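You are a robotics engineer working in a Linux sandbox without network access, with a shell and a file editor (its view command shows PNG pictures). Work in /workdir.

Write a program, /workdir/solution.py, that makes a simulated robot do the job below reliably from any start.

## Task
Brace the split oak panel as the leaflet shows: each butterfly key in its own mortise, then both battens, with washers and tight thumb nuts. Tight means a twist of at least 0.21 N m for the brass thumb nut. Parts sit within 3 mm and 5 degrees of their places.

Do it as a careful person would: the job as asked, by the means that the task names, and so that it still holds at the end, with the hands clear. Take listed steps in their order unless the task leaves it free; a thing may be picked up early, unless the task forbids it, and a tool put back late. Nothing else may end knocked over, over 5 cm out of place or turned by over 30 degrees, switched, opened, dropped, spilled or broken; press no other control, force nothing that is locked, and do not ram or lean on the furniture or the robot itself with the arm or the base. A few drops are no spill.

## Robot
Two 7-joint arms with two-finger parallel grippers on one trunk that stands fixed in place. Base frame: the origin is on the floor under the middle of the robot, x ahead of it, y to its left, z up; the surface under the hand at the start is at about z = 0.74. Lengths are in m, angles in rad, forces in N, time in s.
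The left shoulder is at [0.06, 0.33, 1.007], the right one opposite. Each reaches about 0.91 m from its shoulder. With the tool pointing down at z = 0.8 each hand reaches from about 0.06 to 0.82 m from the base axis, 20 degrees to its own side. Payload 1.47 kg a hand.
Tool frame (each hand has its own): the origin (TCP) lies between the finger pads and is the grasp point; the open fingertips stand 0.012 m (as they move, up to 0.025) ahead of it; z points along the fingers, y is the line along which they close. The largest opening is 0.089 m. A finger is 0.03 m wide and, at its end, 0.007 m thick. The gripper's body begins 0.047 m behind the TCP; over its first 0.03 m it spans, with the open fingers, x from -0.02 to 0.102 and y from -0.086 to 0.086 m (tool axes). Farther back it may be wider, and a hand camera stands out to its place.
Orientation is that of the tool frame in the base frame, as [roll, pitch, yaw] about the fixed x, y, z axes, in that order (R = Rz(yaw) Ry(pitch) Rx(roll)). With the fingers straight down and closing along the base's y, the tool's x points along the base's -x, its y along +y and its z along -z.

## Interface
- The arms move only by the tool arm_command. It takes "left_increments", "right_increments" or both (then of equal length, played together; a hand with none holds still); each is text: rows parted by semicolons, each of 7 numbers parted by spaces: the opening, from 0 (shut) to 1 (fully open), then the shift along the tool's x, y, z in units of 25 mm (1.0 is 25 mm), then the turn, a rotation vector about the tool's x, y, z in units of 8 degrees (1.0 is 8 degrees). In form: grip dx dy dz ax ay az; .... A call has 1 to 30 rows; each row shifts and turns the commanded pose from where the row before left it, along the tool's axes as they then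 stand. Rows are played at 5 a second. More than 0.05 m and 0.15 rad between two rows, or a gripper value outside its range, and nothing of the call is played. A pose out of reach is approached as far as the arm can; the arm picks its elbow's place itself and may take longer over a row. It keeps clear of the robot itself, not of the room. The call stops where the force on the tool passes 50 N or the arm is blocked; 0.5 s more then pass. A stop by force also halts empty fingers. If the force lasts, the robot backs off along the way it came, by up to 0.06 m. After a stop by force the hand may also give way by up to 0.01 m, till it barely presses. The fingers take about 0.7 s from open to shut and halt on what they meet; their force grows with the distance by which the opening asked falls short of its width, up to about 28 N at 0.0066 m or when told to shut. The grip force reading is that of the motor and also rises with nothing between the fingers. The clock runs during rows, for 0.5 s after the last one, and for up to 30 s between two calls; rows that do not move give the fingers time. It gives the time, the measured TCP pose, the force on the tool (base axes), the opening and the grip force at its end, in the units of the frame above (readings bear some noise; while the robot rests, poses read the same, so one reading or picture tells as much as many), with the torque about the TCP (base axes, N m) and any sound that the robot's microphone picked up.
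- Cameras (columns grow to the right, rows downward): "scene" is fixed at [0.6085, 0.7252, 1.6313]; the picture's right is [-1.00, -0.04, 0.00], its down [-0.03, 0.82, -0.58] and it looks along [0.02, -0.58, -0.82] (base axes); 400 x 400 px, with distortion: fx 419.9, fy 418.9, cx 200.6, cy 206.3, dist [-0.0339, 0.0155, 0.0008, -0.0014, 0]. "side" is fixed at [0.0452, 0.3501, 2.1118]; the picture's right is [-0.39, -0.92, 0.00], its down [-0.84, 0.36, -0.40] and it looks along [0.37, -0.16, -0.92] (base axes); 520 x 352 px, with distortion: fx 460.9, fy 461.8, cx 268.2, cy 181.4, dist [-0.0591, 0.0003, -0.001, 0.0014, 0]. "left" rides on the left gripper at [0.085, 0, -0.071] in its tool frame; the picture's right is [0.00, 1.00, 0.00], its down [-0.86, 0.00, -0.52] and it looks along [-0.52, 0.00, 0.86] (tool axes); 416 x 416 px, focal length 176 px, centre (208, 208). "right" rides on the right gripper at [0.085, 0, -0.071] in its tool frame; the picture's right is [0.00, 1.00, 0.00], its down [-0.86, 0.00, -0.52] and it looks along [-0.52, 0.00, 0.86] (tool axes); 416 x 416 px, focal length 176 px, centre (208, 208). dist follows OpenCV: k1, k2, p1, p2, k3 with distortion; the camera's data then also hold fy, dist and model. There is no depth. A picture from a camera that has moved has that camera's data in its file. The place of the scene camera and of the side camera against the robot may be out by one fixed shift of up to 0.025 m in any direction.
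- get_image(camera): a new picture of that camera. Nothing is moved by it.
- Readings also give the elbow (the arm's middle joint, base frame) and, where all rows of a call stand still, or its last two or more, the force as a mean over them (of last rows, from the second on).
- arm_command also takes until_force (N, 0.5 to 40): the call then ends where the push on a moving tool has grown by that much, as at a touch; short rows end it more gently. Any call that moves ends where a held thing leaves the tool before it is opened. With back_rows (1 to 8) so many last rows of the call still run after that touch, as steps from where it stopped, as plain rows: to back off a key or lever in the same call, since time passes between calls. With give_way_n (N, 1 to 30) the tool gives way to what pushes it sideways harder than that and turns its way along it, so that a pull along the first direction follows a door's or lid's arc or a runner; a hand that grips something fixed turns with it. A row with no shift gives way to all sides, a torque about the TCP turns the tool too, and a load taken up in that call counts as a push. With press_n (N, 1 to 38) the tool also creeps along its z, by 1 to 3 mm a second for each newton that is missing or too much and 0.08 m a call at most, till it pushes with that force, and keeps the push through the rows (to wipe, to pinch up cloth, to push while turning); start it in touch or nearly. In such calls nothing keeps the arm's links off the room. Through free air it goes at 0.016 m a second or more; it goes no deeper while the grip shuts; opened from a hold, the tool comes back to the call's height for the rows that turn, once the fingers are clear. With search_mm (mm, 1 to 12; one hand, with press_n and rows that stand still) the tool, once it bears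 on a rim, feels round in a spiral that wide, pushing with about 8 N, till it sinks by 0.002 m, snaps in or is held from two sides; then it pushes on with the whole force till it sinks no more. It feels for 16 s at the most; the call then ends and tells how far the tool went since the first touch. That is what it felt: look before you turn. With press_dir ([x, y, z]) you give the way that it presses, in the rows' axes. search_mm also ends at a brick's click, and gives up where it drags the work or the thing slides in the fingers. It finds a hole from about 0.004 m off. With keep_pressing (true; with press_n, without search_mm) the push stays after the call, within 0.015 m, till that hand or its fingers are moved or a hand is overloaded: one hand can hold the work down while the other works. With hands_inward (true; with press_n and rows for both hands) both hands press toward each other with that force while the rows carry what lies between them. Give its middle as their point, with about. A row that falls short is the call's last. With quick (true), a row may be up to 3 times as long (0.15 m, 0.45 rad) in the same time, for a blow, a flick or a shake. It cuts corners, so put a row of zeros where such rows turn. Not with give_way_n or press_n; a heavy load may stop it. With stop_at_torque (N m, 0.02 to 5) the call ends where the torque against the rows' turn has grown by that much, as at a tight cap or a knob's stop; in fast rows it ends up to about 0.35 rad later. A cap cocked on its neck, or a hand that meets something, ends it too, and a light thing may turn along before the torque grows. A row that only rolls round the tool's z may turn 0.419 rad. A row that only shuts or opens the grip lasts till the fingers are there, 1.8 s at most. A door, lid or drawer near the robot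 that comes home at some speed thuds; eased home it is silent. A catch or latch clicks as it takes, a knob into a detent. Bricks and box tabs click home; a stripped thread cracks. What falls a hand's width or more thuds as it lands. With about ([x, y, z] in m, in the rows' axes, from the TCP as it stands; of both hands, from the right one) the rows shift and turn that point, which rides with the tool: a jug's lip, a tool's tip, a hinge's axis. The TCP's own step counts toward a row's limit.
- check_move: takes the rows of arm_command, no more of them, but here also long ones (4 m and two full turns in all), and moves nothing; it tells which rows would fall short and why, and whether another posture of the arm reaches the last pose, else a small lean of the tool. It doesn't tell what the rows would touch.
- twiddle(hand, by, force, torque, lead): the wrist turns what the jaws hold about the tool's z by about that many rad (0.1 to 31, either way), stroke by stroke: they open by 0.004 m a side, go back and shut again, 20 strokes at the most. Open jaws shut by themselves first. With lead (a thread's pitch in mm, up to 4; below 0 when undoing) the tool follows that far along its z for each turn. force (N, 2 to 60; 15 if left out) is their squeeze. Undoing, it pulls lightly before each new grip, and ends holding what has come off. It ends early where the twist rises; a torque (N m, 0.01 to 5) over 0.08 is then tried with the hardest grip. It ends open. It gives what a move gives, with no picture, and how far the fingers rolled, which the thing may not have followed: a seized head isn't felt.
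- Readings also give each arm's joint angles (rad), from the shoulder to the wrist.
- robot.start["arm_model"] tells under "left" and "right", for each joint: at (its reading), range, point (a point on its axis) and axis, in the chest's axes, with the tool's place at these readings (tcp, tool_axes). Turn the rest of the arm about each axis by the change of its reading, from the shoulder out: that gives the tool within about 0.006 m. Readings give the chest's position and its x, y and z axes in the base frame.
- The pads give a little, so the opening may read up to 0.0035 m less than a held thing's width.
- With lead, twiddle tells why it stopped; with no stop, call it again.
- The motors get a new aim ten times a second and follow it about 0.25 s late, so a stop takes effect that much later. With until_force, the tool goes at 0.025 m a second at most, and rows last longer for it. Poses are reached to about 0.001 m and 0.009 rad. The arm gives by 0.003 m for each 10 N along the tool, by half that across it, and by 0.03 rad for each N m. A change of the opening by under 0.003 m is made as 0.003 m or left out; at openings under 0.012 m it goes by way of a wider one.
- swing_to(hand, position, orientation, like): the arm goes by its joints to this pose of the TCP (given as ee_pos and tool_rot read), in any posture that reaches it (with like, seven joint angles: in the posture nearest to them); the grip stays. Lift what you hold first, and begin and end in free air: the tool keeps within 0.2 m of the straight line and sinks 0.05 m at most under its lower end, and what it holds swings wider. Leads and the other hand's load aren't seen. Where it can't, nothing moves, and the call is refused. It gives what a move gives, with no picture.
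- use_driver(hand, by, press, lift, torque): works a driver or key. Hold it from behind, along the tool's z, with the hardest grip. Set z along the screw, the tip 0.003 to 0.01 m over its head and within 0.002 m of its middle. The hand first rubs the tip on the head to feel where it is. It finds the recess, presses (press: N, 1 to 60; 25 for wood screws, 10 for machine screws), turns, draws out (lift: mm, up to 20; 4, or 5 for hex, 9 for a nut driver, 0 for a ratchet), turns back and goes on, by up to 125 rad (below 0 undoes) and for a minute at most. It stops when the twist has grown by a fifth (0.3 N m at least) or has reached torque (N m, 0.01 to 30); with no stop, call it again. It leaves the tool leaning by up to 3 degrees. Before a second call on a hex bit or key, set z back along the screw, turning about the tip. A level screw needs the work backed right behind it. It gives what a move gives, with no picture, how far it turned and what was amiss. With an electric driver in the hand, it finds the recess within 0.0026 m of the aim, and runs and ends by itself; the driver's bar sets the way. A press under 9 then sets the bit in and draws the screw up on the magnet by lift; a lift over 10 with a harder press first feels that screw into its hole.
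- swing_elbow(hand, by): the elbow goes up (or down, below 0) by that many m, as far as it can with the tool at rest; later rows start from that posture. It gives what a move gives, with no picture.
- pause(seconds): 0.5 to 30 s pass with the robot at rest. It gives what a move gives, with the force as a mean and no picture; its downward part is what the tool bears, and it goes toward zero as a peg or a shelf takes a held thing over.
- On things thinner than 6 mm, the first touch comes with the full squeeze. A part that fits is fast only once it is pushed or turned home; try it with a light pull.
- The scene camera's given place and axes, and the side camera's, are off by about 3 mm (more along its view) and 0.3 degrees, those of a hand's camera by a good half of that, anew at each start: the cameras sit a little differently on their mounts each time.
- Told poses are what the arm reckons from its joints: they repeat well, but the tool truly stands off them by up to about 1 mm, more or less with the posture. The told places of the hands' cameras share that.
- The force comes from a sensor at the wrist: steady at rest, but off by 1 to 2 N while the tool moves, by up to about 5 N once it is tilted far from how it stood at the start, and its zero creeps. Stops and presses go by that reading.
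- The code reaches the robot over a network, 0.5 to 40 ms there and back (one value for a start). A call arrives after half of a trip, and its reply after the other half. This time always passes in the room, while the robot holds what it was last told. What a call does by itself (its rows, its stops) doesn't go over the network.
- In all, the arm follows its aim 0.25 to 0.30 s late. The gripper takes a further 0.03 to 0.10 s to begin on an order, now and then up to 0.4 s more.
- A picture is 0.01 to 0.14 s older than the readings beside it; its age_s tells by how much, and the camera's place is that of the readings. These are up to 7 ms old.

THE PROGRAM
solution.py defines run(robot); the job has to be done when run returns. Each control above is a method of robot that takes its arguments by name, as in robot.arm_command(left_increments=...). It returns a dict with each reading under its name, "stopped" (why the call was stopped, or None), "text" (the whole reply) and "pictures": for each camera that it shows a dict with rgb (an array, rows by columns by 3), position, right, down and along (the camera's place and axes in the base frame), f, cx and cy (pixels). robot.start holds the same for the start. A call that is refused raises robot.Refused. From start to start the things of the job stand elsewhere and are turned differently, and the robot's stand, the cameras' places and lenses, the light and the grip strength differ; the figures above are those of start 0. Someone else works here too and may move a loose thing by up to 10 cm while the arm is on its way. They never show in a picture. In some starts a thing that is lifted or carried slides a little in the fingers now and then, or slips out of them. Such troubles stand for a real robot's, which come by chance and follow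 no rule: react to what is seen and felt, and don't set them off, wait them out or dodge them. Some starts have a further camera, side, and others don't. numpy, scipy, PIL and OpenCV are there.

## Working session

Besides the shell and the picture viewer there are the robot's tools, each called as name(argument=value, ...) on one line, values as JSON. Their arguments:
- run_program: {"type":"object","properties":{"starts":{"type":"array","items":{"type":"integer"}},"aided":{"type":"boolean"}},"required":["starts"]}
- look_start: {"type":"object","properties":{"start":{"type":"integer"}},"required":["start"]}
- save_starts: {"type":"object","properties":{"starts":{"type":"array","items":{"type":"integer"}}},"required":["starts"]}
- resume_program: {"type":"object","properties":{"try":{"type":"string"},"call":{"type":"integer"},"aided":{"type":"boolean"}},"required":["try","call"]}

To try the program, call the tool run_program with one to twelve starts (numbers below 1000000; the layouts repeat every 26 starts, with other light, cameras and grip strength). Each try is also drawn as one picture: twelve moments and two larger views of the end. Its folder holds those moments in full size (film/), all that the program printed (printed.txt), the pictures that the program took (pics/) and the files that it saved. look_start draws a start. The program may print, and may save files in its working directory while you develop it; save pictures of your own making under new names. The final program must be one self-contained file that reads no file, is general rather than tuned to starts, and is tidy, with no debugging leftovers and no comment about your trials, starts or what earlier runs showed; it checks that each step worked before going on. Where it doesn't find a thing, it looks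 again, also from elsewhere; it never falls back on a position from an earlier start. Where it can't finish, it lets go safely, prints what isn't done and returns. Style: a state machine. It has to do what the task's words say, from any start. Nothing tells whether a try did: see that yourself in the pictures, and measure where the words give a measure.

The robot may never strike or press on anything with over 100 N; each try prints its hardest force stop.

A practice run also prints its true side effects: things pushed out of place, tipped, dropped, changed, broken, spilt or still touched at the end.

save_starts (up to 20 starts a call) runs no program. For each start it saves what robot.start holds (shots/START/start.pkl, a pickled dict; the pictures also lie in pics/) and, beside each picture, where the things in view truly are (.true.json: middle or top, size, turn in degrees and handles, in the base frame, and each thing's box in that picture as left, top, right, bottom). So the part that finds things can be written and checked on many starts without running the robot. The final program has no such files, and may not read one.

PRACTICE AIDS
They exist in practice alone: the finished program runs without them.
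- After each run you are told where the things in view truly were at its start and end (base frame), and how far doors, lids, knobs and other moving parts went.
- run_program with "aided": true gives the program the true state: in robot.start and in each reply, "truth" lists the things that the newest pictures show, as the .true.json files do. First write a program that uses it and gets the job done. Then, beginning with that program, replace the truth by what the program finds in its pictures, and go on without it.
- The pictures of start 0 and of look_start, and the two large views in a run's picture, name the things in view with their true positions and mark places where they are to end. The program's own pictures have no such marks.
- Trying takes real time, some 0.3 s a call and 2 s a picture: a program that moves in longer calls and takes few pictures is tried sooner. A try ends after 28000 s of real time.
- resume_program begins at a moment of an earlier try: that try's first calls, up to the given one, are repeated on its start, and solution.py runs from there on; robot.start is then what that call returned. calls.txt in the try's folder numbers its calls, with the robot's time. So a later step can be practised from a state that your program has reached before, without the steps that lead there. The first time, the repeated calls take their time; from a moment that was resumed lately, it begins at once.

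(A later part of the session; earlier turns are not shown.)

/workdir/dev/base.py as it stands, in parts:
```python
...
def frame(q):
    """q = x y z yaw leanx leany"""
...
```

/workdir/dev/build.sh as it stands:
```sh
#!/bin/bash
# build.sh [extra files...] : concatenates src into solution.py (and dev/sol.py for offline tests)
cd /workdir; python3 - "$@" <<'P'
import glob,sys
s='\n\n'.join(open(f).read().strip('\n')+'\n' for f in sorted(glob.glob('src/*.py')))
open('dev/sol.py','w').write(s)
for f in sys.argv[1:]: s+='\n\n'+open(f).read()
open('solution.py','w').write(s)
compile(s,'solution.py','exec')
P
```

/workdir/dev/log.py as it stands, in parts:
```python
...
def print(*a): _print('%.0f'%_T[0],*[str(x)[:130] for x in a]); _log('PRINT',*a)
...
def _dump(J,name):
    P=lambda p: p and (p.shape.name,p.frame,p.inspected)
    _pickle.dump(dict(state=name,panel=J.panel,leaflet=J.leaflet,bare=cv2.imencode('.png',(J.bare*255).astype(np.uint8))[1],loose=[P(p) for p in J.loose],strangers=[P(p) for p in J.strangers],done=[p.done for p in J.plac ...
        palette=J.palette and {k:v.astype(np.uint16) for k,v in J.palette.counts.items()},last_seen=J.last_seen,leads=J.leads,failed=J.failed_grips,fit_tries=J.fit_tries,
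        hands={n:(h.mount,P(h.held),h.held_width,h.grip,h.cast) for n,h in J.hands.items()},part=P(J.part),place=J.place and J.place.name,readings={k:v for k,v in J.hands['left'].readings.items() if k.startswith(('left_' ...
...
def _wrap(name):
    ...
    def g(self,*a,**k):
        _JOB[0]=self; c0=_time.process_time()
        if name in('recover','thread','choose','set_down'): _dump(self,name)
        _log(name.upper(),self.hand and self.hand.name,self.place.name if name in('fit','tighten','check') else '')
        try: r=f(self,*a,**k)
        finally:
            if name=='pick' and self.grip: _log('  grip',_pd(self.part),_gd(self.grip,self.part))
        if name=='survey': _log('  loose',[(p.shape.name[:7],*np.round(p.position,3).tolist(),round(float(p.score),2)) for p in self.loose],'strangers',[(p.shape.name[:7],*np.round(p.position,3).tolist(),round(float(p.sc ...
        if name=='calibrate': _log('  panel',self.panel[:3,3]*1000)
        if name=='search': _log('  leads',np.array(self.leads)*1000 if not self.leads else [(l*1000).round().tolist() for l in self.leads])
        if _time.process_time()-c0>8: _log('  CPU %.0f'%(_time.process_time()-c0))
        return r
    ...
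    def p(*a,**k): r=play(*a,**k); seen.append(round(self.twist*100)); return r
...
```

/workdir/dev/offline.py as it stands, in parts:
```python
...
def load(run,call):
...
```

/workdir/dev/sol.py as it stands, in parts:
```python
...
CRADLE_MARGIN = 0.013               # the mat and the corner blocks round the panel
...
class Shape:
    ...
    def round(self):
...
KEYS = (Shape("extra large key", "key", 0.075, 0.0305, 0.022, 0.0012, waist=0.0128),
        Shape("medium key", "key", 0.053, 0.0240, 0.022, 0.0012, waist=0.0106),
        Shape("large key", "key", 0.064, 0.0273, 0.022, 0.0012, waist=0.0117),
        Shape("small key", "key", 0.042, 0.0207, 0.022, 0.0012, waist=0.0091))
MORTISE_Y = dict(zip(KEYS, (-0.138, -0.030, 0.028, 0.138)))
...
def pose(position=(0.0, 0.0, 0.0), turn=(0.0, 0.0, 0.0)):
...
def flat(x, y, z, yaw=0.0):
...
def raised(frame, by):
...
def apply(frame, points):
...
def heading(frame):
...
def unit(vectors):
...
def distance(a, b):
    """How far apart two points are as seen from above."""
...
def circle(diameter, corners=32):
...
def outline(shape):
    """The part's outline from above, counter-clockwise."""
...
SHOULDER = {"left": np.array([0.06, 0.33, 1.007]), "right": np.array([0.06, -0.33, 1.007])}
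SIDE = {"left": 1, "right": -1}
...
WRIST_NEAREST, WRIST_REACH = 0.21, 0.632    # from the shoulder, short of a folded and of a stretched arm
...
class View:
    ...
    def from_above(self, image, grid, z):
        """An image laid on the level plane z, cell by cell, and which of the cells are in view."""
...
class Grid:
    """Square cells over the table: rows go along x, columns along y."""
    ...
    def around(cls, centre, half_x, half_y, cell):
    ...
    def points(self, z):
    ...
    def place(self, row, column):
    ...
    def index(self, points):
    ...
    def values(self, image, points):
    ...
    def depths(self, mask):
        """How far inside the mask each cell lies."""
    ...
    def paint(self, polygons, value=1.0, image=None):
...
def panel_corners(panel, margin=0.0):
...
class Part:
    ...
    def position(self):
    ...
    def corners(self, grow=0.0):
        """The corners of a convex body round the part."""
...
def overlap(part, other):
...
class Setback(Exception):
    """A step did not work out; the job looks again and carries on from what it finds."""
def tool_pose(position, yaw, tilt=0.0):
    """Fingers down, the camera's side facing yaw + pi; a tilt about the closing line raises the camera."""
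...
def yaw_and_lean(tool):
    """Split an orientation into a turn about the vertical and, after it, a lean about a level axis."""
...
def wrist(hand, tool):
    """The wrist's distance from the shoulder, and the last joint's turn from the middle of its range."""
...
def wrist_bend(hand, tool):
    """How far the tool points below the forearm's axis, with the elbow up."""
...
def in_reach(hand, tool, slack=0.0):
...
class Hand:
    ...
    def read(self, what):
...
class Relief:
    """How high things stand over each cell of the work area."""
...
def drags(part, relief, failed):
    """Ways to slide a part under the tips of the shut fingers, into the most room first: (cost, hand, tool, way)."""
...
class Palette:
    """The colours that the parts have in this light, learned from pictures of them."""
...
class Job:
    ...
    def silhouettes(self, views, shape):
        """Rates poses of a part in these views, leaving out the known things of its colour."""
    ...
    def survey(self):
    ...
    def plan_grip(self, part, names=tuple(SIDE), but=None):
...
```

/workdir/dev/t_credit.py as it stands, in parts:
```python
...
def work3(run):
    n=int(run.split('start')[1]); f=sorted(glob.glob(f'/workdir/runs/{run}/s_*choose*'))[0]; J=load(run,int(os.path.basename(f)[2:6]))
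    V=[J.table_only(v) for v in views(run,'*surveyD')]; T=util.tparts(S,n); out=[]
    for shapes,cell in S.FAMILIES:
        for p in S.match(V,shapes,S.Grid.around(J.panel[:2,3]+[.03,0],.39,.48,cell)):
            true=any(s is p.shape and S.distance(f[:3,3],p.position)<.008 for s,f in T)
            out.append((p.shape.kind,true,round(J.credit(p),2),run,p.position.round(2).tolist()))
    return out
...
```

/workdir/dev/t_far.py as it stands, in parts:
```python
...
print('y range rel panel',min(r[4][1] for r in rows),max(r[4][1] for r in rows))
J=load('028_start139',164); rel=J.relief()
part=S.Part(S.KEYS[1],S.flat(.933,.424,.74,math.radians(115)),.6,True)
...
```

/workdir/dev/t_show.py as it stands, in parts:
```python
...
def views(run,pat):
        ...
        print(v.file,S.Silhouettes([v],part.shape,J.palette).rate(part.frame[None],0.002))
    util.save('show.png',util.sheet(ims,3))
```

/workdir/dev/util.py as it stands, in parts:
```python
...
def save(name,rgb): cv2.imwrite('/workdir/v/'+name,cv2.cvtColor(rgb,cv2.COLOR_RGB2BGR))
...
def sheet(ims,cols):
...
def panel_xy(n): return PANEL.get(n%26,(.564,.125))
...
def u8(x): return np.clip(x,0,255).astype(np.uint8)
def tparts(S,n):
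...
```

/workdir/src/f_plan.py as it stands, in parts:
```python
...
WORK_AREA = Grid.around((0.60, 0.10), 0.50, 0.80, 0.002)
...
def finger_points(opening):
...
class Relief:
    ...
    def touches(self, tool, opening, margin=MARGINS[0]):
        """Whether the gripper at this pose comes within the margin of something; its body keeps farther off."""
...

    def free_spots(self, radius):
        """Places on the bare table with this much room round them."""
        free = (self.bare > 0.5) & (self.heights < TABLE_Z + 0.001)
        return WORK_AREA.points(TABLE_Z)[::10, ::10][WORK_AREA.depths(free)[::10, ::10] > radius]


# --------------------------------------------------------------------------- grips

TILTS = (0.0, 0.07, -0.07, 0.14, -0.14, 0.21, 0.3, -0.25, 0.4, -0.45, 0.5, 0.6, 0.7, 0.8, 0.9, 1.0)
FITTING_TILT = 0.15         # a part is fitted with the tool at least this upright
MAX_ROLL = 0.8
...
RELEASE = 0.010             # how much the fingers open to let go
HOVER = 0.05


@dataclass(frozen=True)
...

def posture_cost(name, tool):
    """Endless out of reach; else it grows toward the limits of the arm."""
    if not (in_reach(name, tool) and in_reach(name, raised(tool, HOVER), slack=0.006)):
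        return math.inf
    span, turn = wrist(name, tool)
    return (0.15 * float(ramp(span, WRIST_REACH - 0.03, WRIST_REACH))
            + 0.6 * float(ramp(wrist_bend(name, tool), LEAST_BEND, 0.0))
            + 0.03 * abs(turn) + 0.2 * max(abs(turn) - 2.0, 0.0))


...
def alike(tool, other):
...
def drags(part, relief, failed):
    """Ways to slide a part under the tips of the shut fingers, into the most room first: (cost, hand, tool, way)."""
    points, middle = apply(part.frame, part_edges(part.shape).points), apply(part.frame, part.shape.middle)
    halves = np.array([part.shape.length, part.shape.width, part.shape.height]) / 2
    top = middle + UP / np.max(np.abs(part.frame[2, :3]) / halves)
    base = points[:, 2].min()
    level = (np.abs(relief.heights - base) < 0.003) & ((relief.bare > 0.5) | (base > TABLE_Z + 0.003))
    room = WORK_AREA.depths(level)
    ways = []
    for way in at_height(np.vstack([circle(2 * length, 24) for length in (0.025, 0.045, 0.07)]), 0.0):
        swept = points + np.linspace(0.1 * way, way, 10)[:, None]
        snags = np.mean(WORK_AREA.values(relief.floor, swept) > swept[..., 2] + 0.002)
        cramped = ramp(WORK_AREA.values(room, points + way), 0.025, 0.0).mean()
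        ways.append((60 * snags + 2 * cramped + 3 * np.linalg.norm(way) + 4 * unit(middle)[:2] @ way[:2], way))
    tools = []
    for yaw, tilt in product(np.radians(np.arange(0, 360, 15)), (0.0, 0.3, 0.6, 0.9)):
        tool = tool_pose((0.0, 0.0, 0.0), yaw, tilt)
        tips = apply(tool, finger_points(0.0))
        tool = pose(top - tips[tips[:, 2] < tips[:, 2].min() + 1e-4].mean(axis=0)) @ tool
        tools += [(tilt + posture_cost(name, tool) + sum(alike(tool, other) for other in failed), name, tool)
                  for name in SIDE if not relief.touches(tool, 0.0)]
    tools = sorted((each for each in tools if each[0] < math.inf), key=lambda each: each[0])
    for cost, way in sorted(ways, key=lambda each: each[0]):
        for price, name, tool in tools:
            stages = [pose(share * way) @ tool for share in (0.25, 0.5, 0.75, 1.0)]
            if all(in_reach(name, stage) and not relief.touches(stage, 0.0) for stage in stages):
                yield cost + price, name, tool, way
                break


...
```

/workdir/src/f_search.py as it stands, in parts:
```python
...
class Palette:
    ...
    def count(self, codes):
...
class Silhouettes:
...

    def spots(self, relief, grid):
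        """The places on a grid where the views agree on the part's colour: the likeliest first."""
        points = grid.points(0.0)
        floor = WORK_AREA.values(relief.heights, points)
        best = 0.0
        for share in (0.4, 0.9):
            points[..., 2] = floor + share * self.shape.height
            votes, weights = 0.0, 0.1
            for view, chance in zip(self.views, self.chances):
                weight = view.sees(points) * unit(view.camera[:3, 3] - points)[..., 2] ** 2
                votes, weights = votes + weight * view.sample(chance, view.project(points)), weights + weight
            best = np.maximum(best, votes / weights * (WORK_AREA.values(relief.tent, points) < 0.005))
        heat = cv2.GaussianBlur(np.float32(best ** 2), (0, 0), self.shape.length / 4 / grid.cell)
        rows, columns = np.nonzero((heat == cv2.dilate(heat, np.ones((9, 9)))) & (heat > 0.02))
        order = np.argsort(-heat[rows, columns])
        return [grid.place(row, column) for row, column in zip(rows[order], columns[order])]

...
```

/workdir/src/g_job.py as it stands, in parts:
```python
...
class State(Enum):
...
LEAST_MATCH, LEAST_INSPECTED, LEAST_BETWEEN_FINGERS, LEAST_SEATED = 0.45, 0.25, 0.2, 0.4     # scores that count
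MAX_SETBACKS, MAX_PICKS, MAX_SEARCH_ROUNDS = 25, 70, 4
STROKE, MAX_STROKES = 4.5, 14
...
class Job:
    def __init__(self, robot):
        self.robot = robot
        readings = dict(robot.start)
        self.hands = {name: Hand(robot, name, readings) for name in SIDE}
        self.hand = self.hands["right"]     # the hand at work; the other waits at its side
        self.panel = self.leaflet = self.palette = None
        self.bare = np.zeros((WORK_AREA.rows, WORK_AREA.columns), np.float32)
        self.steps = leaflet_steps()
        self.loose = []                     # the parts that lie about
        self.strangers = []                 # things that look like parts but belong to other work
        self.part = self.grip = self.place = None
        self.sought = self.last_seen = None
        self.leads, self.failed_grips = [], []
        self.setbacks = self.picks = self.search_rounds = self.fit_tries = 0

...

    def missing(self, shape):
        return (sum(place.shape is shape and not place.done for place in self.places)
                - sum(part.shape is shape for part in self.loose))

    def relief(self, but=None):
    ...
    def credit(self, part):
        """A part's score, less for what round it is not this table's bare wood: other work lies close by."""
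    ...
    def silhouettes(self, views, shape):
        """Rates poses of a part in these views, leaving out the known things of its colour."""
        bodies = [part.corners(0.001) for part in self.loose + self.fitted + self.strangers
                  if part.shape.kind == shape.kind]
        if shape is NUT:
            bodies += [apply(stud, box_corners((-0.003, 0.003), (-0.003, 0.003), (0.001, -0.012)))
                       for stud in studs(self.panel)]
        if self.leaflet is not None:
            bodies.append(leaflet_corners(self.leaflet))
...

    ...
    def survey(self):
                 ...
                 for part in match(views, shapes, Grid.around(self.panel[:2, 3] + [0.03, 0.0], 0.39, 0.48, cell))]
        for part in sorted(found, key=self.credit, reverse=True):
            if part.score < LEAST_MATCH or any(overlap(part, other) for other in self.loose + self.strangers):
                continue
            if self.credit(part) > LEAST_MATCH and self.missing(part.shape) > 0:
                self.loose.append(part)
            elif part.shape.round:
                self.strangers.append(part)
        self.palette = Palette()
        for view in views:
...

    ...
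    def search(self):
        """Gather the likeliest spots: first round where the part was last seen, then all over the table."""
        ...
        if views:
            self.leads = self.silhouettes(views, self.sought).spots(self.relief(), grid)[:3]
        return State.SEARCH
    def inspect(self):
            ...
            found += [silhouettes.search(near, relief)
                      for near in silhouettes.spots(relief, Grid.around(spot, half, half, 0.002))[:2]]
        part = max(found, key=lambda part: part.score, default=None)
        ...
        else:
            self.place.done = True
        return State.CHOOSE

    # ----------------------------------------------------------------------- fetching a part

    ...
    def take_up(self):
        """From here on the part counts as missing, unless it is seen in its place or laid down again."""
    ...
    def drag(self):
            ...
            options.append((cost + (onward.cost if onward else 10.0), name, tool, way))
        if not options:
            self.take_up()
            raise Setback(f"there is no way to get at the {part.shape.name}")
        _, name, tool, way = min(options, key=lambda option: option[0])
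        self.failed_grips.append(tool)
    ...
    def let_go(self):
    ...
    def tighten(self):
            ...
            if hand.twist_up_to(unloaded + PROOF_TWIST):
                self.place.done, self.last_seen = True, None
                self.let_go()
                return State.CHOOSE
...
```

```bash
cd /workdir/dev; cat > t_wall.py <<'E'
from t_show import *
import os
ims=[]
for run in ('028_start130','028_start139','028_start131','028_start134','028_start136','027_start120'):
    f=sorted(glob.glob(f'/workdir/runs/{run}/s_*choose*'))[0]; J=load(run,int(os.path.basename(f)[2:6]))
    V=views(run,'*surveyD'); px,py=J.panel[:2,3]
    row=[]
    for v,y in((V[2],.28),(V[6],-.28)):
        g=S.Grid.around((px+.40,py+y),.08,.14,.001)
        im,seen=v.from_above(v.rgb,g,.74); im=util.u8(im*2.0).copy()
        for k in range(0,161,20): im[k,:12]=(255,0,0)
        W=J.leaflet@S.flat(S.LEAFLET_DEPTH+.005,0,0)
        pts=S.apply(W,np.array([[0,t,0] for t in np.arange(-.6,.6,.01)]))
        for r,c in np.round(g.index(pts)).astype(int):
            if 0<=r<g.rows and 0<=c<g.columns: im[r,c]=(0,255,0)
        row.append(im[::-1,::-1])
    ims+=row; print(run,J.panel[:2,3],J.leaflet[:2,3]-J.panel[:2,3],S.heading(J.leaflet),S.heading(J.panel))
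util.save('show.png',util.sheet(ims,4))
E
python3 t_wall.py
```

```text
028_start130 [0.614 0.125] [ 0.187 -0.029] 0.0 0.004652190177860526
028_start139 [0.564 0.126] [ 0.196 -0.026] 0.017453292519943295 0.0032728268798842886
028_start131 [0.563 0.075] [ 0.208 -0.002] 0.0 -0.008159431289473778
028_start134 [0.564 0.025] [0.208 0.004] -0.017453292519943295 -7.481889299088748e-05
028_start136 [0.564 0.224] [0.208 0.004] 0.0 0.00037577492433426136
027_start120 [0.563 0.125] [0.208 0.001] -0.017453292519943295 -0.017339056756935898
```

View /workdir/v/show.png

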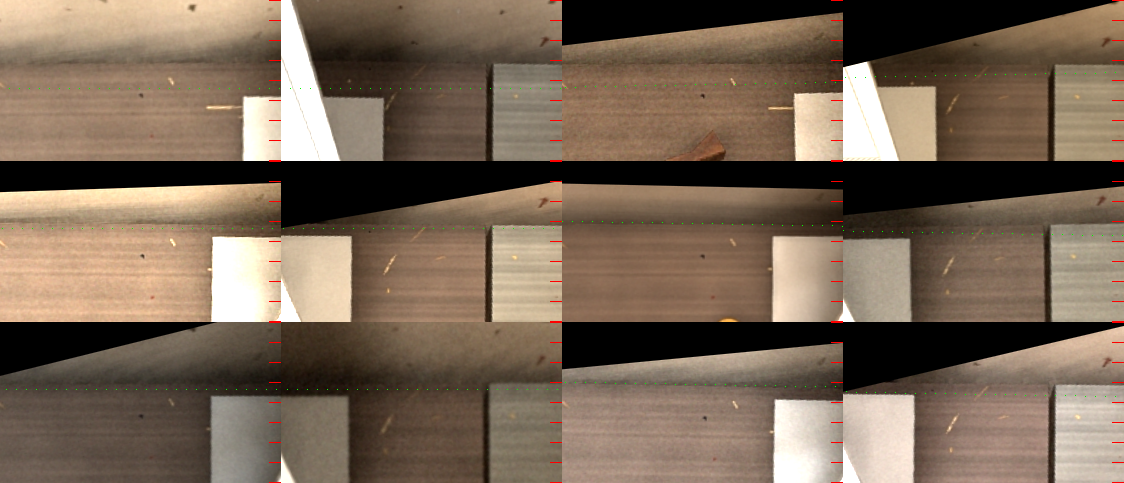

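```bash
cd /workdir; python3 - <<'E'
import re
def sub(f,a,b):
    s=open(f).read(); assert s.count(a)==1,(f,a,s.count(a)); open(f,'w').write(s.replace(a,b))
f='src/f_plan.py'
sub(f,'''    def free_spots(self, radius):''','''    def stray_odds(self, things):
        """How apt a part is to turn up on each cell: on this table's bare wood or where one of these things is,
        less so on the small things that lie between, and not at all on the other work round about."""
        free = WORK_AREA.paint(things, 1.0, np.float32(self.bare > 0.5)) * (self.tent < 0.005)
        _, stretches = cv2.connectedComponents(np.uint8(WORK_AREA.depths(free) > 0.006))
        aside = WORK_AREA.depths(stretches != WORK_AREA.values(stretches, things[0].mean(axis=0)))
        return 0.5 * (aside < 0.012) + 0.5 * (WORK_AREA.depths(aside < 0.045) > 0.03)

    def free_spots(self, radius):''')
sub(f,'''def posture_cost(name, tool):
    """Endless out of reach; else it grows toward the limits of the arm."""
    if not (in_reach(name, tool) and in_reach(name, raised(tool, HOVER), slack=0.006)):''',
'''def posture_cost(name, tool, slack=0.0):
    """Endless out of reach; else it grows toward the limits of the arm."""
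    if not (in_reach(name, tool, slack) and in_reach(name, raised(tool, HOVER), max(slack, 0.006))):''')
sub(f,'''    tools = []
    for yaw, tilt in product(np.radians(np.arange(0, 360, 15)), (0.0, 0.3, 0.6, 0.9)):
        tool = tool_pose((0.0, 0.0, 0.0), yaw, tilt)
        tips = apply(tool, finger_points(0.0))
        tool = pose(top - tips[tips[:, 2] < tips[:, 2].min() + 1e-4].mean(axis=0)) @ tool
        tools += [(tilt + posture_cost(name, tool) + sum(alike(tool, other) for other in failed), name, tool)
                  for name in SIDE if not relief.touches(tool, 0.0)]
''','''    tools = []
    for name, yaw, tilt, share in product(SIDE, np.radians(np.arange(0, 360, 15)), DRAG_TILTS, (0.0, 0.5)):
        toward = ((SHOULDER[name] - middle) * [1, 1, 0]) @ part.frame[:3, :3]
        spot = top + share * part.frame[:3, :3] @ (halves * unit(halves * toward))       # its middle, or its near side
        tool = tool_pose((0.0, 0.0, 0.0), yaw, tilt)
        tips = apply(tool, finger_points(0.0))
        tool = pose(spot - tips[tips[:, 2] < tips[:, 2].min() + 1e-4].mean(axis=0)) @ tool
        cost = tilt + share + posture_cost(name, tool, DRAG_SLACK) + 60 * max(wrist(name, tool)[0] - WRIST_REACH, 0.0)
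        if cost < math.inf and not relief.touches(tool, 0.0):
            tools.append((cost + sum(alike(tool, other) for other in failed), name, tool))
''')
sub(f,'''    tools = sorted((each for each in tools if each[0] < math.inf), key=lambda each: each[0])
''','''    tools.sort(key=lambda each: each[0])
''')
sub(f,"if all(in_reach(name, stage) and not","if all(in_reach(name, stage, DRAG_SLACK) and not")
sub(f,'''HOVER = 0.05
''','''HOVER = 0.05
DRAG_TILTS, DRAG_SLACK = (0.0, 0.3, 0.6, 0.8, 0.9, 1.0, 1.1), 0.015     # to drag, the arm may stretch right out
''')
f='src/f_search.py'
sub(f,'''    def spots(self, relief, grid):
        """The places on a grid where the views agree on the part's colour: the likeliest first."""''',
'''    def spots(self, relief, odds, grid):
        """The places on a grid where the views agree on the part's colour: the likeliest first."""''')
sub(f,"votes / weights * (WORK_AREA.values(relief.tent, points) < 0.005))","votes / weights * WORK_AREA.values(odds, points))")
f='src/g_job.py'
sub(f,"self.panel = self.leaflet = self.palette = None","self.panel = self.leaflet = self.palette = self.stray_odds = None")
sub(f,'''        for part in sorted(found, key=self.credit, reverse=True):
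            if part.score < LEAST_MATCH or any(overlap(part, other) for other in self.loose + self.strangers):
                continue
            if self.credit(part) > LEAST_MATCH and self.missing(part.shape) > 0:
                self.loose.append(part)
            elif part.shape.round:
                self.strangers.append(part)
''','''        for part in sorted(found, key=self.credit, reverse=True):
            if (self.credit(part) > LEAST_MATCH and self.missing(part.shape) > 0
                    and not any(overlap(part, other) for other in self.loose)):
                self.loose.append(part)
        self.stray_odds = self.relief().stray_odds([panel_corners(self.panel, 2 * CRADLE_MARGIN)[:4]]
                                                   + [part.corners(0.01)[:len(outline(part.shape))] for part in self.loose])
''')
sub(f,"        self.strangers = []                 # things that look like parts but belong to other work\n","")
sub(f,'''        bodies = [part.corners(0.001) for part in self.loose + self.fitted + self.strangers
                  if part.shape.kind == shape.kind]''','''        bodies = [part.corners(0.001) for part in self.loose + self.fitted if part.shape.kind == shape.kind]''')
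sub(f,".spots(self.relief(), grid)[:3]",".spots(self.relief(), self.stray_odds, grid)[:3]")
sub(f,"silhouettes.spots(relief, Grid.around(spot, half, half, 0.002))[:2]]","silhouettes.spots(relief, self.stray_odds, Grid.around(spot, half, half, 0.002))[:2]]")
E
dev/build.sh dev/log.py; cd dev; cat > t_odds.py <<'E'
from t_show import *
import os,re,math
def odds(run):
    f=sorted(glob.glob(f'/workdir/runs/{run}/s_*choose*'))[0]; J=load(run,int(os.path.basename(f)[2:6]))
    return J,J.relief().stray_odds([S.panel_corners(J.panel,2*S.CRADLE_MARGIN)[:4]]+[p.corners(0.01)[:len(S.outline(p.shape))] for p in J.loose])
if __name__=='__main__':
    R=[os.path.basename(d) for r in sys.argv[1:] for d in sorted(glob.glob(f'/workdir/runs/{r}*')) if glob.glob(d+'/s_*choose*')]
    ims=[]
    for run in R:
        J,o=odds(run); py=J.panel[1,3]
        P=S.WORK_AREA.points(0); far=(P[...,1]<py-.385)
        bad=[]
        for l in open(f'/workdir/runs/{run}/log.txt'):
            m=re.search(r'found (.*?) \[ *([-\d.]+) +([-\d.]+) .* sc ([\d.]+)',l)
            if m and float(m[4])>.4:
                v=S.WORK_AREA.values(o,np.array([float(m[2]),float(m[3])])/1000)
                if v<1: bad.append((m[1][:5],m[2],m[3],m[4],float(v)))
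        if o[far].max()>0 or bad: print(run,'right max',o[far].max(),(o[far]>0).sum(),bad[:3])
        ims.append(cv2.resize(util.u8(np.dstack([o*255,o*255,J.bare*255]))[::-1,::-1],None,fx=.3,fy=.3,interpolation=cv2.INTER_AREA))
    util.save('show.png',util.sheet(ims,6))
E
python3 t_odds.py 021 027 028
```

```text
021_start108 right max 1.0 97 []
021_start109 right max 1.0 31 []
021_start111 right max 1.0 58 []
021_start112 right max 1.0 123 []
021_start115 right max 1.0 219 []
027_start120 right max 1.0 88 []
027_start121 right max 0.5 16 []
027_start122 right max 1.0 164 []
027_start126 right max 1.0 1152 []
028_start131 right max 0.0 0 [('thumb', '563.6', '-337.3', '0.45', 0.0)]
028_start134 right max 1.0 120 []
028_start135 right max 1.0 31 []
028_start137 right max 1.0 58 []
028_start138 right max 1.0 118 []
```

View /workdir/v/show.png

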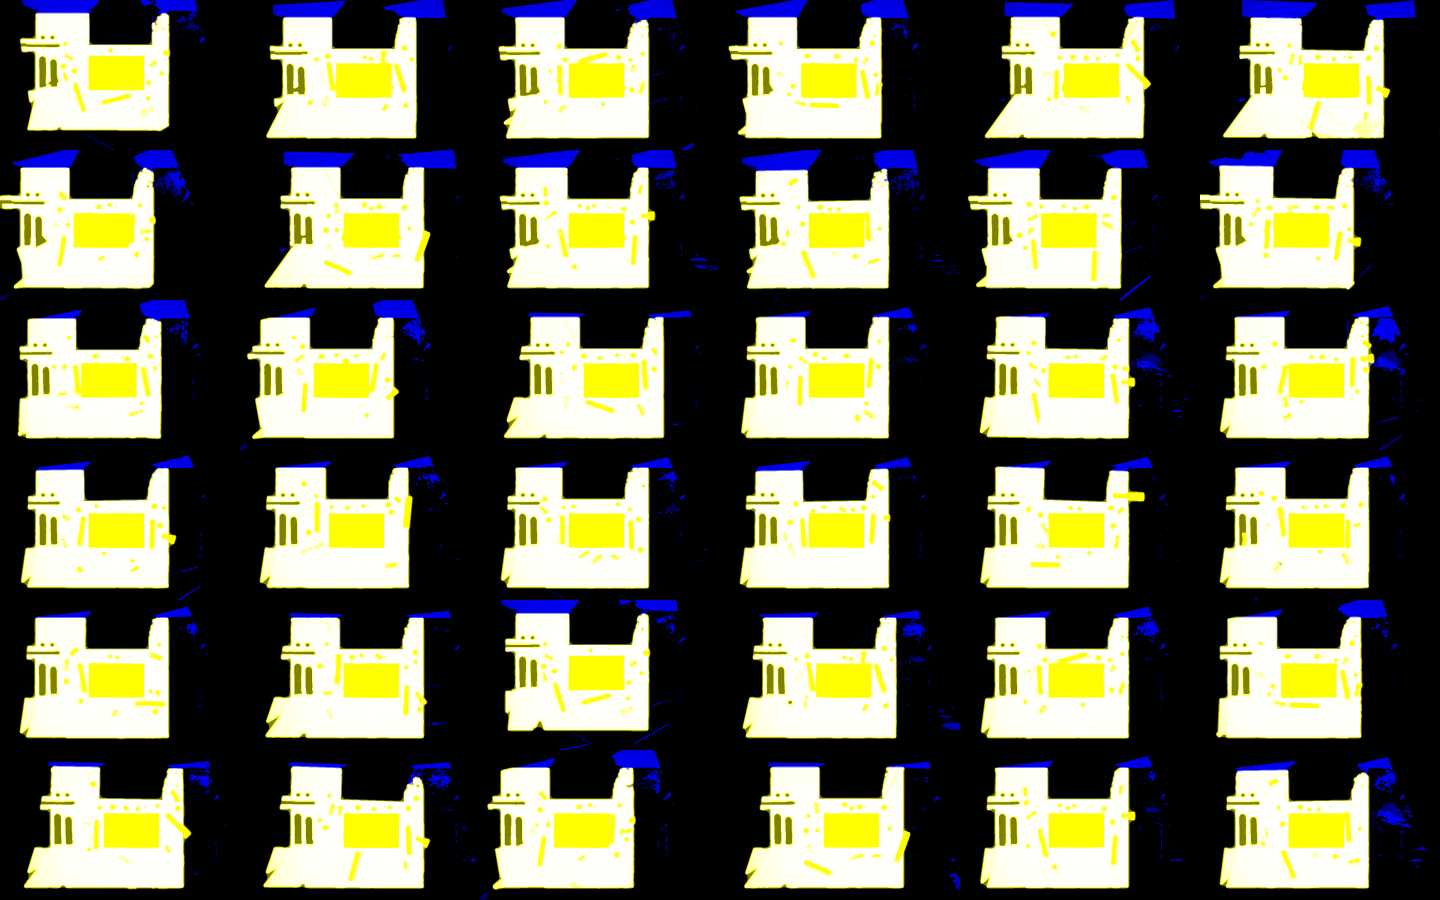

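```bash
cd /workdir; python3 - <<'E'
import re
def sub(f,a,b):
    s=open(f).read(); assert s.count(a)==1,(f,a,s.count(a)); open(f,'w').write(s.replace(a,b))
f='src/f_plan.py'
s=open(f).read(); i=s.index('    def stray_odds'); j=s.index('    def free_spots'); open(f,'w').write(s[:i]+s[j:])
sub(f,'''

# --------------------------------------------------------------------------- grips
''','''

def stray_odds(relief, panel, parts, look_alikes):
    """How apt a lost part is to turn up on each cell.

    Most of all on the panel, on the bare wood round it and where the parts lie now; less so on small things in
    between, or off the table close to a part; and not on the other work round about, some of which stands tall.
    """
    things = [panel_corners(panel, 2 * CRADLE_MARGIN)[:4]] + [np.split(part.corners(0.01), 2)[0] for part in parts]
    free = WORK_AREA.paint(things, 1.0, np.float32(relief.bare > 0.5)) * (relief.tent < 0.005)
    _, stretches = cv2.connectedComponents(np.uint8(WORK_AREA.depths(free) > 0.006))
    aside = WORK_AREA.depths(stretches != WORK_AREA.values(stretches, panel[:3, 3]))
    amid = WORK_AREA.depths(aside < 0.045) > 0.03
    near = WORK_AREA.paint([circle(0.24) + part.position for part in parts])
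    WORK_AREA.paint([circle(0.05) + thing.position for thing in look_alikes], 0.0, near)
    return (0.5 * (aside < 0.012) + 0.5 * np.maximum(amid, near)) * (relief.tent < 0.005)


# --------------------------------------------------------------------------- grips
''')
f='src/g_job.py'
s=open(f).read(); i=s.index('        self.stray_odds = self.relief()'); j=s.index('        self.palette = Palette()')
open(f,'w').write(s[:i]+'''        self.odds = stray_odds(self.relief(), self.panel, self.loose, [part for part in found if part.shape.round])
'''+s[j:])
s=open(f).read().replace('self.stray_odds','self.odds'); open(f,'w').write(s)
sub(f,"MAX_SETBACKS, MAX_PICKS, MAX_SEARCH_ROUNDS = 25, 70, 4","MAX_SETBACKS, MAX_PICKS, MAX_SEARCH_ROUNDS = 12, 20, 4      # on the way to one place")
sub(f,'''        else:
            self.place.done = True
        return State.CHOOSE
''','''        else:
            self.tick_off()
        return State.CHOOSE
''')
sub(f,'''                self.place.done, self.last_seen = True, None
                self.let_go()''','''                self.tick_off()
                self.let_go()''')
sub(f,'''        self.place.done, self.last_seen = True, None
        return State.CHOOSE''','''        self.tick_off()
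        return State.CHOOSE''')
sub(f,'''    def missing(self, shape):''','''    def tick_off(self):
        self.place.done, self.last_seen = True, None
        self.setbacks = self.picks = 0

    def missing(self, shape):''')
sub(f,'''        if not options:
            self.take_up()
            raise Setback(f"there is no way''','''        if not options:
            self.take_up()
            self.leads = [self.last_seen]
            raise Setback(f"there is no way''')
f='dev/log.py'
sub(f,"strangers=[P(p) for p in J.strangers],","odds=None if J.odds is None else cv2.imencode('.png',(J.odds*200).astype(np.uint8))[1],")
sub(f,",'strangers',[(p.shape.name[:7],*np.round(p.position,3).tolist(),round(float(p.score),2)) for p in self.strangers])",")")
E
cat dev/resume.py | cut -c1-260
```

```text
#!/usr/bin/env python3
# resume.py RUN CALL [STATE] [extra.py]: builds solution.py that takes up the job from a state dump
import sys,glob,base64,subprocess,zlib,gzip
run,call=sys.argv[1],int(sys.argv[2])
f=(glob.glob(f'/workdir/runs/{run}/s_{call:04d}_{sys.argv[3] if len(sys.argv)>3 else 0}.pkl.gz') or sorted(glob.glob(f'/workdir/runs/{run}/s_{call:04d}_*.pkl.gz')))[-1]
state=sys.argv[3] if len(sys.argv)>3 else ''
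blob=base64.b64encode(zlib.compress(gzip.open(f,'rb').read(),9)).decode()
open('/workdir/dev/_resume.py','w').write(f'''
import base64 as _b64, zlib as _zl
def restored(robot):
    D=_pickle.loads(_zl.decompress(_b64.b64decode("{blob}")))
    shapes={{s.name:s for s in (*KEYS,BATTEN,WASHER,NUT)}}
    P=lambda p: p and Part(shapes[p[0]],p[1],0.9,p[2])
    for k,v in D['readings'].items(): robot.start.setdefault(k,v)
    J=Job(robot); _JOB[0]=J; _N[0]={call}
    J.panel,J.leaflet,J.bare=D['panel'],D['leaflet'],cv2.imdecode(D['bare'],0).astype(np.float32)/255
    J.loose=[P(p) for p in D['loose']]; J.strangers=[P(p) for p in D['strangers']]
    J.palette=Palette(); J.palette.counts={{k:v.astype(np.float32) for k,v in D['palette'].items()}}
    J.last_seen,J.leads,J.failed_grips,J.fit_tries=D['last_seen'],D['leads'],D['failed'],D['fit_tries']
    for p,d in zip(J.places,D['done']): p.done=d
    for n,(m,h,w,g,c) in D['hands'].items(): H=J.hands[n]; H.mount,H.held,H.held_width,H.grip,H.cast=m,P(h),w,g,c
    J.hand=J.hands[D['hand']]; J.part=P(D['part']); J.place=next((p for p in J.places if p.name==D['place']),None)
    return J,State[("{state}" or D['state']).upper()]
def run(robot):
    J,s=restored(robot); J.run(s)
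''')
subprocess.run(['/workdir/dev/build.sh','dev/log.py','dev/_resume.py',*sys.argv[4:]],check=True)
print(f)
```

```bash
cd /workdir; dev/build.sh dev/log.py; python3 - <<'E'
def sub(f,a,b):
    s=open(f).read(); assert s.count(a)==1,(f,a,s.count(a)); open(f,'w').write(s.replace(a,b))
sub('dev/offline.py',"; J.strangers=[P(p) for p in D['strangers']]","""
    if D.get('odds') is not None: J.odds=cv2.imdecode(D['odds'],0).astype(np.float32)/200
    else:
        D0=pickle.load(gzip.open(sorted(glob.glob(f'/workdir/runs/{run}/s_*choose*'))[0],'rb'))
        J.odds=S.stray_odds(S.Relief(J.panel,J.leaflet,[],J.bare),J.panel,[P(p) for p in D0['loose']],[P(p) for p in D0.get('strangers',[])])""")
sub('dev/resume.py',"blob=base64.b64encode(zlib.compress(gzip.open(f,'rb').read(),9)).decode()","""import pickle; sys.path.insert(0,'/workdir/dev'); D=pickle.load(gzip.open(f,'rb'))
if D.get('odds') is None:
    import offline,cv2; D['odds']=cv2.imencode('.png',(offline.load(run,call).odds*200).astype('uint8'))[1]
blob=base64.b64encode(zlib.compress(pickle.dumps(D),9)).decode()""")
sub('dev/resume.py',"; J.strangers=[P(p) for p in D['strangers']]","; J.odds=cv2.imdecode(D['odds'],0).astype(np.float32)/200")
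E
cd dev; cat > t_reach.py <<'E'
from t_show import *
import math,time
from itertools import islice
J=load('028_start139',164); rel=J.relief()
for shape,x,y,yaw in [(S.KEYS[1],.933,.424,115),(S.KEYS[1],.945,.424,90),(S.KEYS[1],.93,.45,0),(S.NUT,.93,.5,0),(S.NUT,.94,.4,0),(S.WASHER,.93,.4,0),(S.WASHER,.92,.52,0),(S.KEYS[0],.92,-.16,30),(S.KEYS[0],.93,-.17,90),(S.WASHER,.91,-.16,0),(S.WASHER,.93,-.17,0),(S.NUT,.93,-.15,0),(S.NUT,.90,-.14,0),(S.KEYS[3],.90,.35,0),(S.WASHER,.90,.335,0),(S.WASHER,.85,.335,0)]:
    part=S.Part(shape,S.flat(x,y,.74,math.radians(yaw)),.6,True); t=time.time()
    g=J.plan_grip(part); t1=time.time()
    D=list(islice(S.drags(part,rel,[]),8))
    d=min(S.distance((x,y),s) for s in S.SHOULDER.values())
    print(shape.name,x,y,'d %.3f'%d,'grip',g and round(g.cost,2),'|',[('%.2f'%c,n[0],'sp%.3f b%.2f'%(S.wrist(n,T)[0],S.wrist_bend(n,T)),'lean %.1f'%np.linalg.norm(S.yaw_and_lean(T)[1]),(w[:2]*1000).round().tolist()) for c,n,T,w in D[:2]],'%.1fs %.1fs'%(t1-t,time.time()-t1))
V=views('028_start139','03[78]_*')
print(J.silhouettes(V,S.KEYS[1]).spots(rel,J.odds,S.Grid.around((.88,.414),.25,.25,.003))[:4])
E
python3 t_reach.py
```

```text
medium key 0.933 0.424 d 0.878 grip None | [('2.04', 'l', 'sp0.633 b-0.21', 'lean 1.1', [-12.0, 22.0]), ('2.05', 'l', 'sp0.633 b-0.21', 'lean 1.1', [-22.0, 39.0])] 0.7s 0.0s
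medium key 0.945 0.424 d 0.890 grip None | [('2.87', 'l', 'sp0.638 b-0.17', 'lean 1.1', [-22.0, 39.0]), ('2.91', 'l', 'sp0.638 b-0.17', 'lean 1.1', [-18.0, 18.0])] 0.6s 0.0s
medium key 0.93 0.45 d 0.878 grip None | [('2.00', 'l', 'sp0.633 b-0.22', 'lean 1.1', [-61.0, 35.0]), ('2.00', 'l', 'sp0.633 b-0.22', 'lean 1.1', [-32.0, 32.0])] 0.6s 0.0s
thumb nut 0.93 0.5 d 0.886 grip None | [('2.47', 'l', 'sp0.642 b-0.13', 'lean 1.1', [-68.0, -18.0]), ('2.47', 'l', 'sp0.642 b-0.13', 'lean 1.1', [-43.0, -12.0])] 2.4s 0.0s
thumb nut 0.94 0.4 d 0.883 grip None | [('2.52', 'l', 'sp0.641 b-0.04', 'lean 1.0', [-18.0, 68.0]), ('2.53', 'l', 'sp0.641 b-0.04', 'lean 1.0', [-12.0, 43.0])] 2.4s 0.1s
washer 0.93 0.4 d 0.873 grip None | [('3.10', 'l', 'sp0.644 b0.04', 'lean 1.1', [-49.0, -49.0]), ('2.11', 'l', 'sp0.633 b-0.16', 'lean 1.1', [-61.0, -35.0])] 2.3s 0.1s
washer 0.92 0.52 d 0.881 grip None | [('2.19', 'l', 'sp0.645 b0.14', 'lean 0.9', [-61.0, -35.0]), ('2.20', 'l', 'sp0.645 b0.14', 'lean 0.9', [-39.0, -22.0])] 2.3s 0.0s
extra large key 0.92 -0.16 d 0.877 grip None | [('2.50', 'r', 'sp0.630 b0.17', 'lean 0.8', [-70.0, 0.0]), ('2.56', 'r', 'sp0.630 b0.17', 'lean 0.8', [-68.0, -18.0])] 0.7s 0.1s
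extra large key 0.93 -0.17 d 0.885 grip None | [('3.26', 'r', 'sp0.646 b0.18', 'lean 0.9', [-43.0, -12.0]), ('3.26', 'r', 'sp0.646 b0.18', 'lean 0.9', [-45.0, 0.0])] 0.6s 0.0s
washer 0.91 -0.16 d 0.867 grip None | [('1.86', 'r', 'sp0.632 b0.02', 'lean 0.9', [-13.0, -22.0]), ('1.89', 'r', 'sp0.632 b0.02', 'lean 0.9', [-18.0, -18.0])] 2.2s 0.0s
washer 0.93 -0.17 d 0.885 grip None | [('2.87', 'r', 'sp0.644 b-0.01', 'lean 1.0', [-39.0, -22.0]), ('2.91', 'r', 'sp0.644 b-0.01', 'lean 1.0', [-43.0, -12.0])] 2.2s 0.0s
thumb nut 0.93 -0.15 d 0.888 grip None | [('3.02', 'r', 'sp0.645 b-0.05', 'lean 1.1', [-32.0, -32.0]), ('3.14', 'r', 'sp0.645 b-0.05', 'lean 1.1', [-39.0, -22.0])] 2.3s 0.0s
thumb nut 0.9 -0.14 d 0.861 grip None | [('2.15', 'r', 'sp0.633 b-0.05', 'lean 1.1', [-68.0, -18.0]), ('2.42', 'r', 'sp0.633 b-0.05', 'lean 1.1', [-70.0, 0.0])] 2.4s 0.0s
small key 0.9 0.35 d 0.840 grip None | [('1.70', 'l', 'sp0.615 b-0.02', 'lean 1.0', [-45.0, 0.0]), ('1.70', 'l', 'sp0.615 b-0.02', 'lean 1.0', [-70.0, 0.0])] 0.7s 0.0s
washer 0.9 0.335 d 0.840 grip None | [] 2.3s 0.0s
washer 0.85 0.335 d 0.790 grip None | [('1.78', 'l', 'sp0.594 b-0.04', 'lean 1.1', [-68.0, 18.0]), ('1.79', 'l', 'sp0.594 b-0.04', 'lean 1.1', [-18.0, 18.0])] 2.3s 0.1s
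[array([0.846, 0.665]), array([0.933, 0.425]), array([0.909, 0.665]), array([0.654, 0.359])]
```

```bash
cd /workdir; python3 - <<'E'
def sub(f,a,b):
    s=open(f).read(); assert s.count(a)==1,(f,a,s.count(a)); open(f,'w').write(s.replace(a,b))
sub('src/f_plan.py','''    aside = WORK_AREA.depths(stretches != WORK_AREA.values(stretches, panel[:3, 3]))
    amid = WORK_AREA.depths(aside < 0.045) > 0.03
''','''    own = stretches == WORK_AREA.values(stretches, panel[:3, 3])
    amid = WORK_AREA.depths(WORK_AREA.depths(~own) < 0.045) > 0.044
''')
sub('src/f_plan.py',"(0.5 * (aside < 0.012) + 0.5 *","(0.5 * own + 0.5 *")
E
dev/build.sh dev/log.py; cd dev; python3 t_reach.py | tail -1; cat > t_leads.py <<'E'
# replay all round-1 searches of earlier runs with the odds map; compare the first lead with what was found
from t_show import *
import os,re,multiprocessing as mp
def work(run):
    L=open(f'/workdir/runs/{run}/log.txt').read().split('\n'); out=[]; dumps=sorted(int(os.path.basename(f)[2:6]) for f in glob.glob(f'/workdir/runs/{run}/s_*choose*'))
    i=0
    while i<len(L) and len(out)<4:
        if ' SEARCH ' in L[i]:
            call=int(L[i].split()[1][1:]); j=i+1; looks=[]
            while j<len(L) and '  leads' not in L[j]:
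                m=re.search(r'look (\d+) searchD',L[j]); j+=1
                if m: looks.append(int(m[1]))
            if looks:
                old=L[j].split('leads')[1]; found=None
                for l in L[j:]:
                    m=re.search(r'found (.*?) \[ *([-\d.]+) +([-\d.]+) .* sc ([\d.]+)',l)
                    if m and float(m[4])>.36: found=(float(m[2])/1e3,float(m[3])/1e3); break
                J=load(run,max(d for d in dumps if d<=call)); sought=next((p.shape for p in J.next_places if J.missing(p.shape)>0),None)
                if sought and found:
                    V=[views(run,'%03d_*'%n)[0] for n in looks]
                    g=S.Grid.around(J.last_seen,.25,.25,.003) if len(looks)<=2 else S.Grid.around(J.panel[:2,3],.45,.58,.003)
                    sil=J.silhouettes(V,sought); rel=J.relief()
                    rank=lambda o: next((k for k,s in enumerate(sil.spots(rel,o,g)) if S.distance(s,found)<.015+sought.length/4),None)
                    out.append((run,call,sought.name[:7],len(looks),'old',rank(np.float32(rel.tent<.005)),'new',rank(J.odds)))
            i=j
        i+=1
    return out
if __name__=='__main__':
    cv2.setNumThreads(1)
    R=[os.path.basename(d) for r in sys.argv[1:] for d in sorted(glob.glob(f'/workdir/runs/{r}*')) if glob.glob(d+'/s_*choose*')]
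    with mp.Pool(2) as P: O=[x for o in P.map(work,R) for x in o]
    print(len(O),'searches'); [print(o) for o in O if o[5]!=0 or o[7]!=0]
E
python3 t_leads.py 021 027 028
```

```text
[array([0.933, 0.425]), array([0.846, 0.647]), array([0.9  , 0.647]), array([0.81, 0.65])]
40 searches
('027_start118', 144, 'medium ', 2, 'old', 1, 'new', 0)
('028_start131', 344, 'thumb n', 9, 'old', 3, 'new', None)
('028_start135', 62, 'extra l', 2, 'old', None, 'new', None)
('028_start136', 118, 'small k', 2, 'old', None, 'new', None)
('028_start138', 126, 'medium ', 2, 'old', None, 'new', None)
('028_start139', 127, 'medium ', 2, 'old', 2, 'new', 0)
('028_start139', 164, 'medium ', 2, 'old', 2, 'new', 0)
('028_start139', 201, 'medium ', 2, 'old', 2, 'new', 0)
('028_start139', 232, 'medium ', 2, 'old', 1, 'new', 0)
```

```bash
cd /workdir/dev; for r in 135 136 138; do echo == $r; ./lg 028_start$r | grep -A9 PRINT | head -13 | cut -c1-150; done; cat > t_survey.py <<'E'
# replay the survey of earlier runs and compare with the layouts' truth
from t_show import *
import os,multiprocessing as mp
def work(run):
    n=int(run.split('start')[1]); f=sorted(glob.glob(f'/workdir/runs/{run}/s_*choose*'))[0]; J=load(run,int(os.path.basename(f)[2:6]))
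    V=views(run,'*surveyD')[:9]; J.loose=[]; J.look_all_round=lambda aside: V
    S.Job.survey(J); T=util.tparts(S,n)
    bad=[(p.shape.name,p.position.round(3).tolist(),round(float(J.credit(p)),2)) for p in J.loose if not any(s is p.shape and S.distance(f[:3,3],p.position)<.008 for s,f in T)]
    miss=[s.name for s in (*S.KEYS,S.BATTEN,S.WASHER,S.NUT) if J.missing(s)]
    caps=[float(S.WORK_AREA.values(J.odds,J.panel[:2,3]+[x,-.413])) for x in (-.18,-.12,-.06,0)]
    return run,bad,miss,caps,round(min(J.credit(p) for p in J.loose),2),len(T)
if __name__=='__main__':
    cv2.setNumThreads(1)
    R=[os.path.basename(d) for r in sys.argv[1:] for d in sorted(glob.glob(f'/workdir/runs/{r}*')) if glob.glob(d+'/s_*choose*')]
    with mp.Pool(2) as P: O=P.map(work,R)
    for o in O:
        if o[1] or o[2] or max(o[3])>0 or o[4]<.6: print(o)
    print(len(O))
E
python3 t_survey.py 021 027 028
```

```text
== 135
 101.8 #60 PRINT fit: the extra large key slipped from the right hand
 109.1 #66   leads [[571.0, -112.0], [715.0, -67.0], [571.0, 44.0]]
 109.1 #66   leads [[571.0, -112.0], [715.0, -67.0], [571.0, 44.0]]
 127.7 #77   found extra large key [ 563.1 -112.6  772.5] tilt 0 yaw 179 sc 0.30 truth []
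 127.7 #77   found small key [ 547.9 -113.5  775.6] tilt 90 yaw -12 sc 0.14 truth []
 127.7 #77   found small key [ 579.1 -113.9  774.9] tilt 90 yaw -170 sc 0.18 truth []
 127.7 #77   found medium key [ 573.6 -114.2  778.2] tilt 20 yaw 2 sc 0.18 truth []
 127.7 #77   found medium key [ 573.6 -112.8  770.8] tilt 0 yaw 5 sc 0.15 truth []
 127.7 #77   found large key [ 568.1 -112.3  773.4] tilt 0 yaw -2 sc 0.22 truth []
 127.7 #77   found large key [ 568.  -112.3  773.4] tilt 0 yaw -2 sc 0.22 truth []
--
 254.4 #167 PRINT pick: the batten slipped from the left hand
 260.4 #173   leads [[329.0, 138.0]]
== 136
 175.5 #115 PRINT fit: the small key stops 2 mm short
 177.5 #116 PRINT recover: the small key slipped from the left hand
 185.7 #122   leads [[570.0, 362.0], [714.0, 146.0], [729.0, 392.0]]
 185.7 #122   leads [[570.0, 362.0], [714.0, 146.0], [729.0, 392.0]]
 203.2 #132   found medium key [558.9 361.1 776.6] tilt 0 yaw -3 sc 0.10 truth []
 203.2 #132   found small key [564.3 361.2 772.8] tilt 0 yaw -0 sc 0.33 truth []
 223.0 #142   grip medium key [793.4 481.2 751. ] tilt 0 yaw 44 sc 0.81 l w53 t-0.45 r0.00 skew0.00 u-7 d3.3 o18 c2.08 STAGE
 223.0 #142   landing lean [-0.0, -0.45, 0.0] medium key [360. 600. 751.] tilt 0 yaw -60 sc 0.00
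 243.7 #154   grip medium key [359.4 599.8 751. ] tilt 0 yaw 122 sc 0.00 l w53 t0.00 r0.00 skew0.00 u0 d2.0 o18 c0.06 medium key
 276.5 #178   grip batten [425.9 489.7 749. ] tilt 0 yaw 171 sc 0.88 l w26 t0.00 r0.00 skew0.00 u0 d6.0 o18 c0.05 second batten
 308.6 #205   grip batten [572.9  17.7 749. ] tilt 0 yaw 178 sc 0.80 l w26 t-0.07 r-0.00 skew0.00 u0 d4.9 o11 c0.83 first batten
--
 436.4 #309 PRINT fit: the washer slipped from the right hand
== 138
 202.3 #124 PRINT fit: the medium key slipped from the left hand
 210.0 #130   leads [[572.0, 97.0], [740.0, 298.0], [719.0, 40.0]]
 210.0 #130   leads [[572.0, 97.0], [740.0, 298.0], [719.0, 40.0]]
 230.4 #142   found medium key [563.5  95.9 773.4] tilt 0 yaw 1 sc 0.34 truth []
 230.4 #142   found small key [564.1  95.6 773.8] tilt 0 yaw 1 sc 0.27 truth []
 230.4 #142   found small key [564.1  95.6 773.8] tilt 0 yaw -179 sc 0.27 truth []
 252.7 #153   grip small key [ 827.7 -168.1  751. ] tilt 0 yaw 171 sc 0.85 r w18 t0.50 r0.00 skew0.25 u0 d6.1 o31 c2.09 STAGE
 252.7 #153   landing lean [-0.0, 0.5, 0.0] small key [360.  40. 751.] tilt 0 yaw 150 sc 0.00
 285.5 #169   grip small key [362.   38.2 751. ] tilt 0 yaw 150 sc 0.00 l w42 t0.00 r0.00 skew0.00 u0 d2.0 o18 c0.09 small key
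 313.8 #190   grip batten [ 434.7 -127.1  749. ] tilt 0 yaw 176 sc 0.88 l w26 t0.00 r0.00 skew0.00 u-0 d6.0 o18 c0.06 second batten
--
 657.4 #417 PRINT fit: the thumb nut slipped from the left hand
 663.4 #423   leads [[316.0, 205.0], [463.0, 274.0]]
('021_start110', [], [], [0.0, 0.0, 0.0, 0.0], np.float32(0.57), 14)
('021_start114', [], [], [0.0, 0.0, 0.0, 0.0], np.float32(0.55), 14)
('021_start115', [], [], [0.0, 0.0, 0.0, 0.0], np.float32(0.55), 14)
('027_start120', [], [], [0.0, 0.0, 0.0, 0.0], np.float32(0.56), 14)
('027_start122', [], [], [0.0, 0.0, 0.0, 0.0], np.float32(0.53), 14)
('027_start123', [], [], [0.0, 0.0, 0.0, 0.0], np.float32(0.59), 14)
('027_start127', [], [], [0.0, 0.0, 0.0, 0.0], np.float32(0.51), 14)
('028_start131', [], [], [0.0, 0.0, 0.0, 0.0], np.float32(0.47), 14)
('028_start136', [], [], [0.0, 0.0, 0.0, 0.0], np.float32(0.58), 14)
36
```

```bash
cd /workdir/dev; cat > t_seated.py <<'E'
from t_show import *
import os,re
M={k.name:y for k,y in S.MORTISE_Y.items()}
for d in sorted(glob.glob('/workdir/runs/0*')):
    if not os.path.exists(d+'/log.txt'): continue
    n=int(d.split('start')[1]); px,py=util.panel_xy(n); L=open(d+'/log.txt').read().split('\n'); c=0
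    for i,l in enumerate(L):
        m=re.search(r'#(\d+) +found (.*? key) \[ *([-\d.]+) +([-\d.]+) +([-\d.]+) *\] tilt (\d+).* sc ([\d.]+) truth (.*)',l)
        if m and int(m[6])<15 and np.hypot(float(m[3])-px*1e3,float(m[4])-(py+M[m[2]])*1e3)<6 and float(m[5])<777:
            c+=1
            if c<3: print(os.path.basename(d),m[1],m[2][:6],m[5],m[7],m[8][:40])
E
python3 t_seated.py
```

```text
028_start135 77 extra  772.5 0.30 []
028_start136 132 small  772.8 0.33 []
028_start138 142 medium 773.4 0.34 []
```

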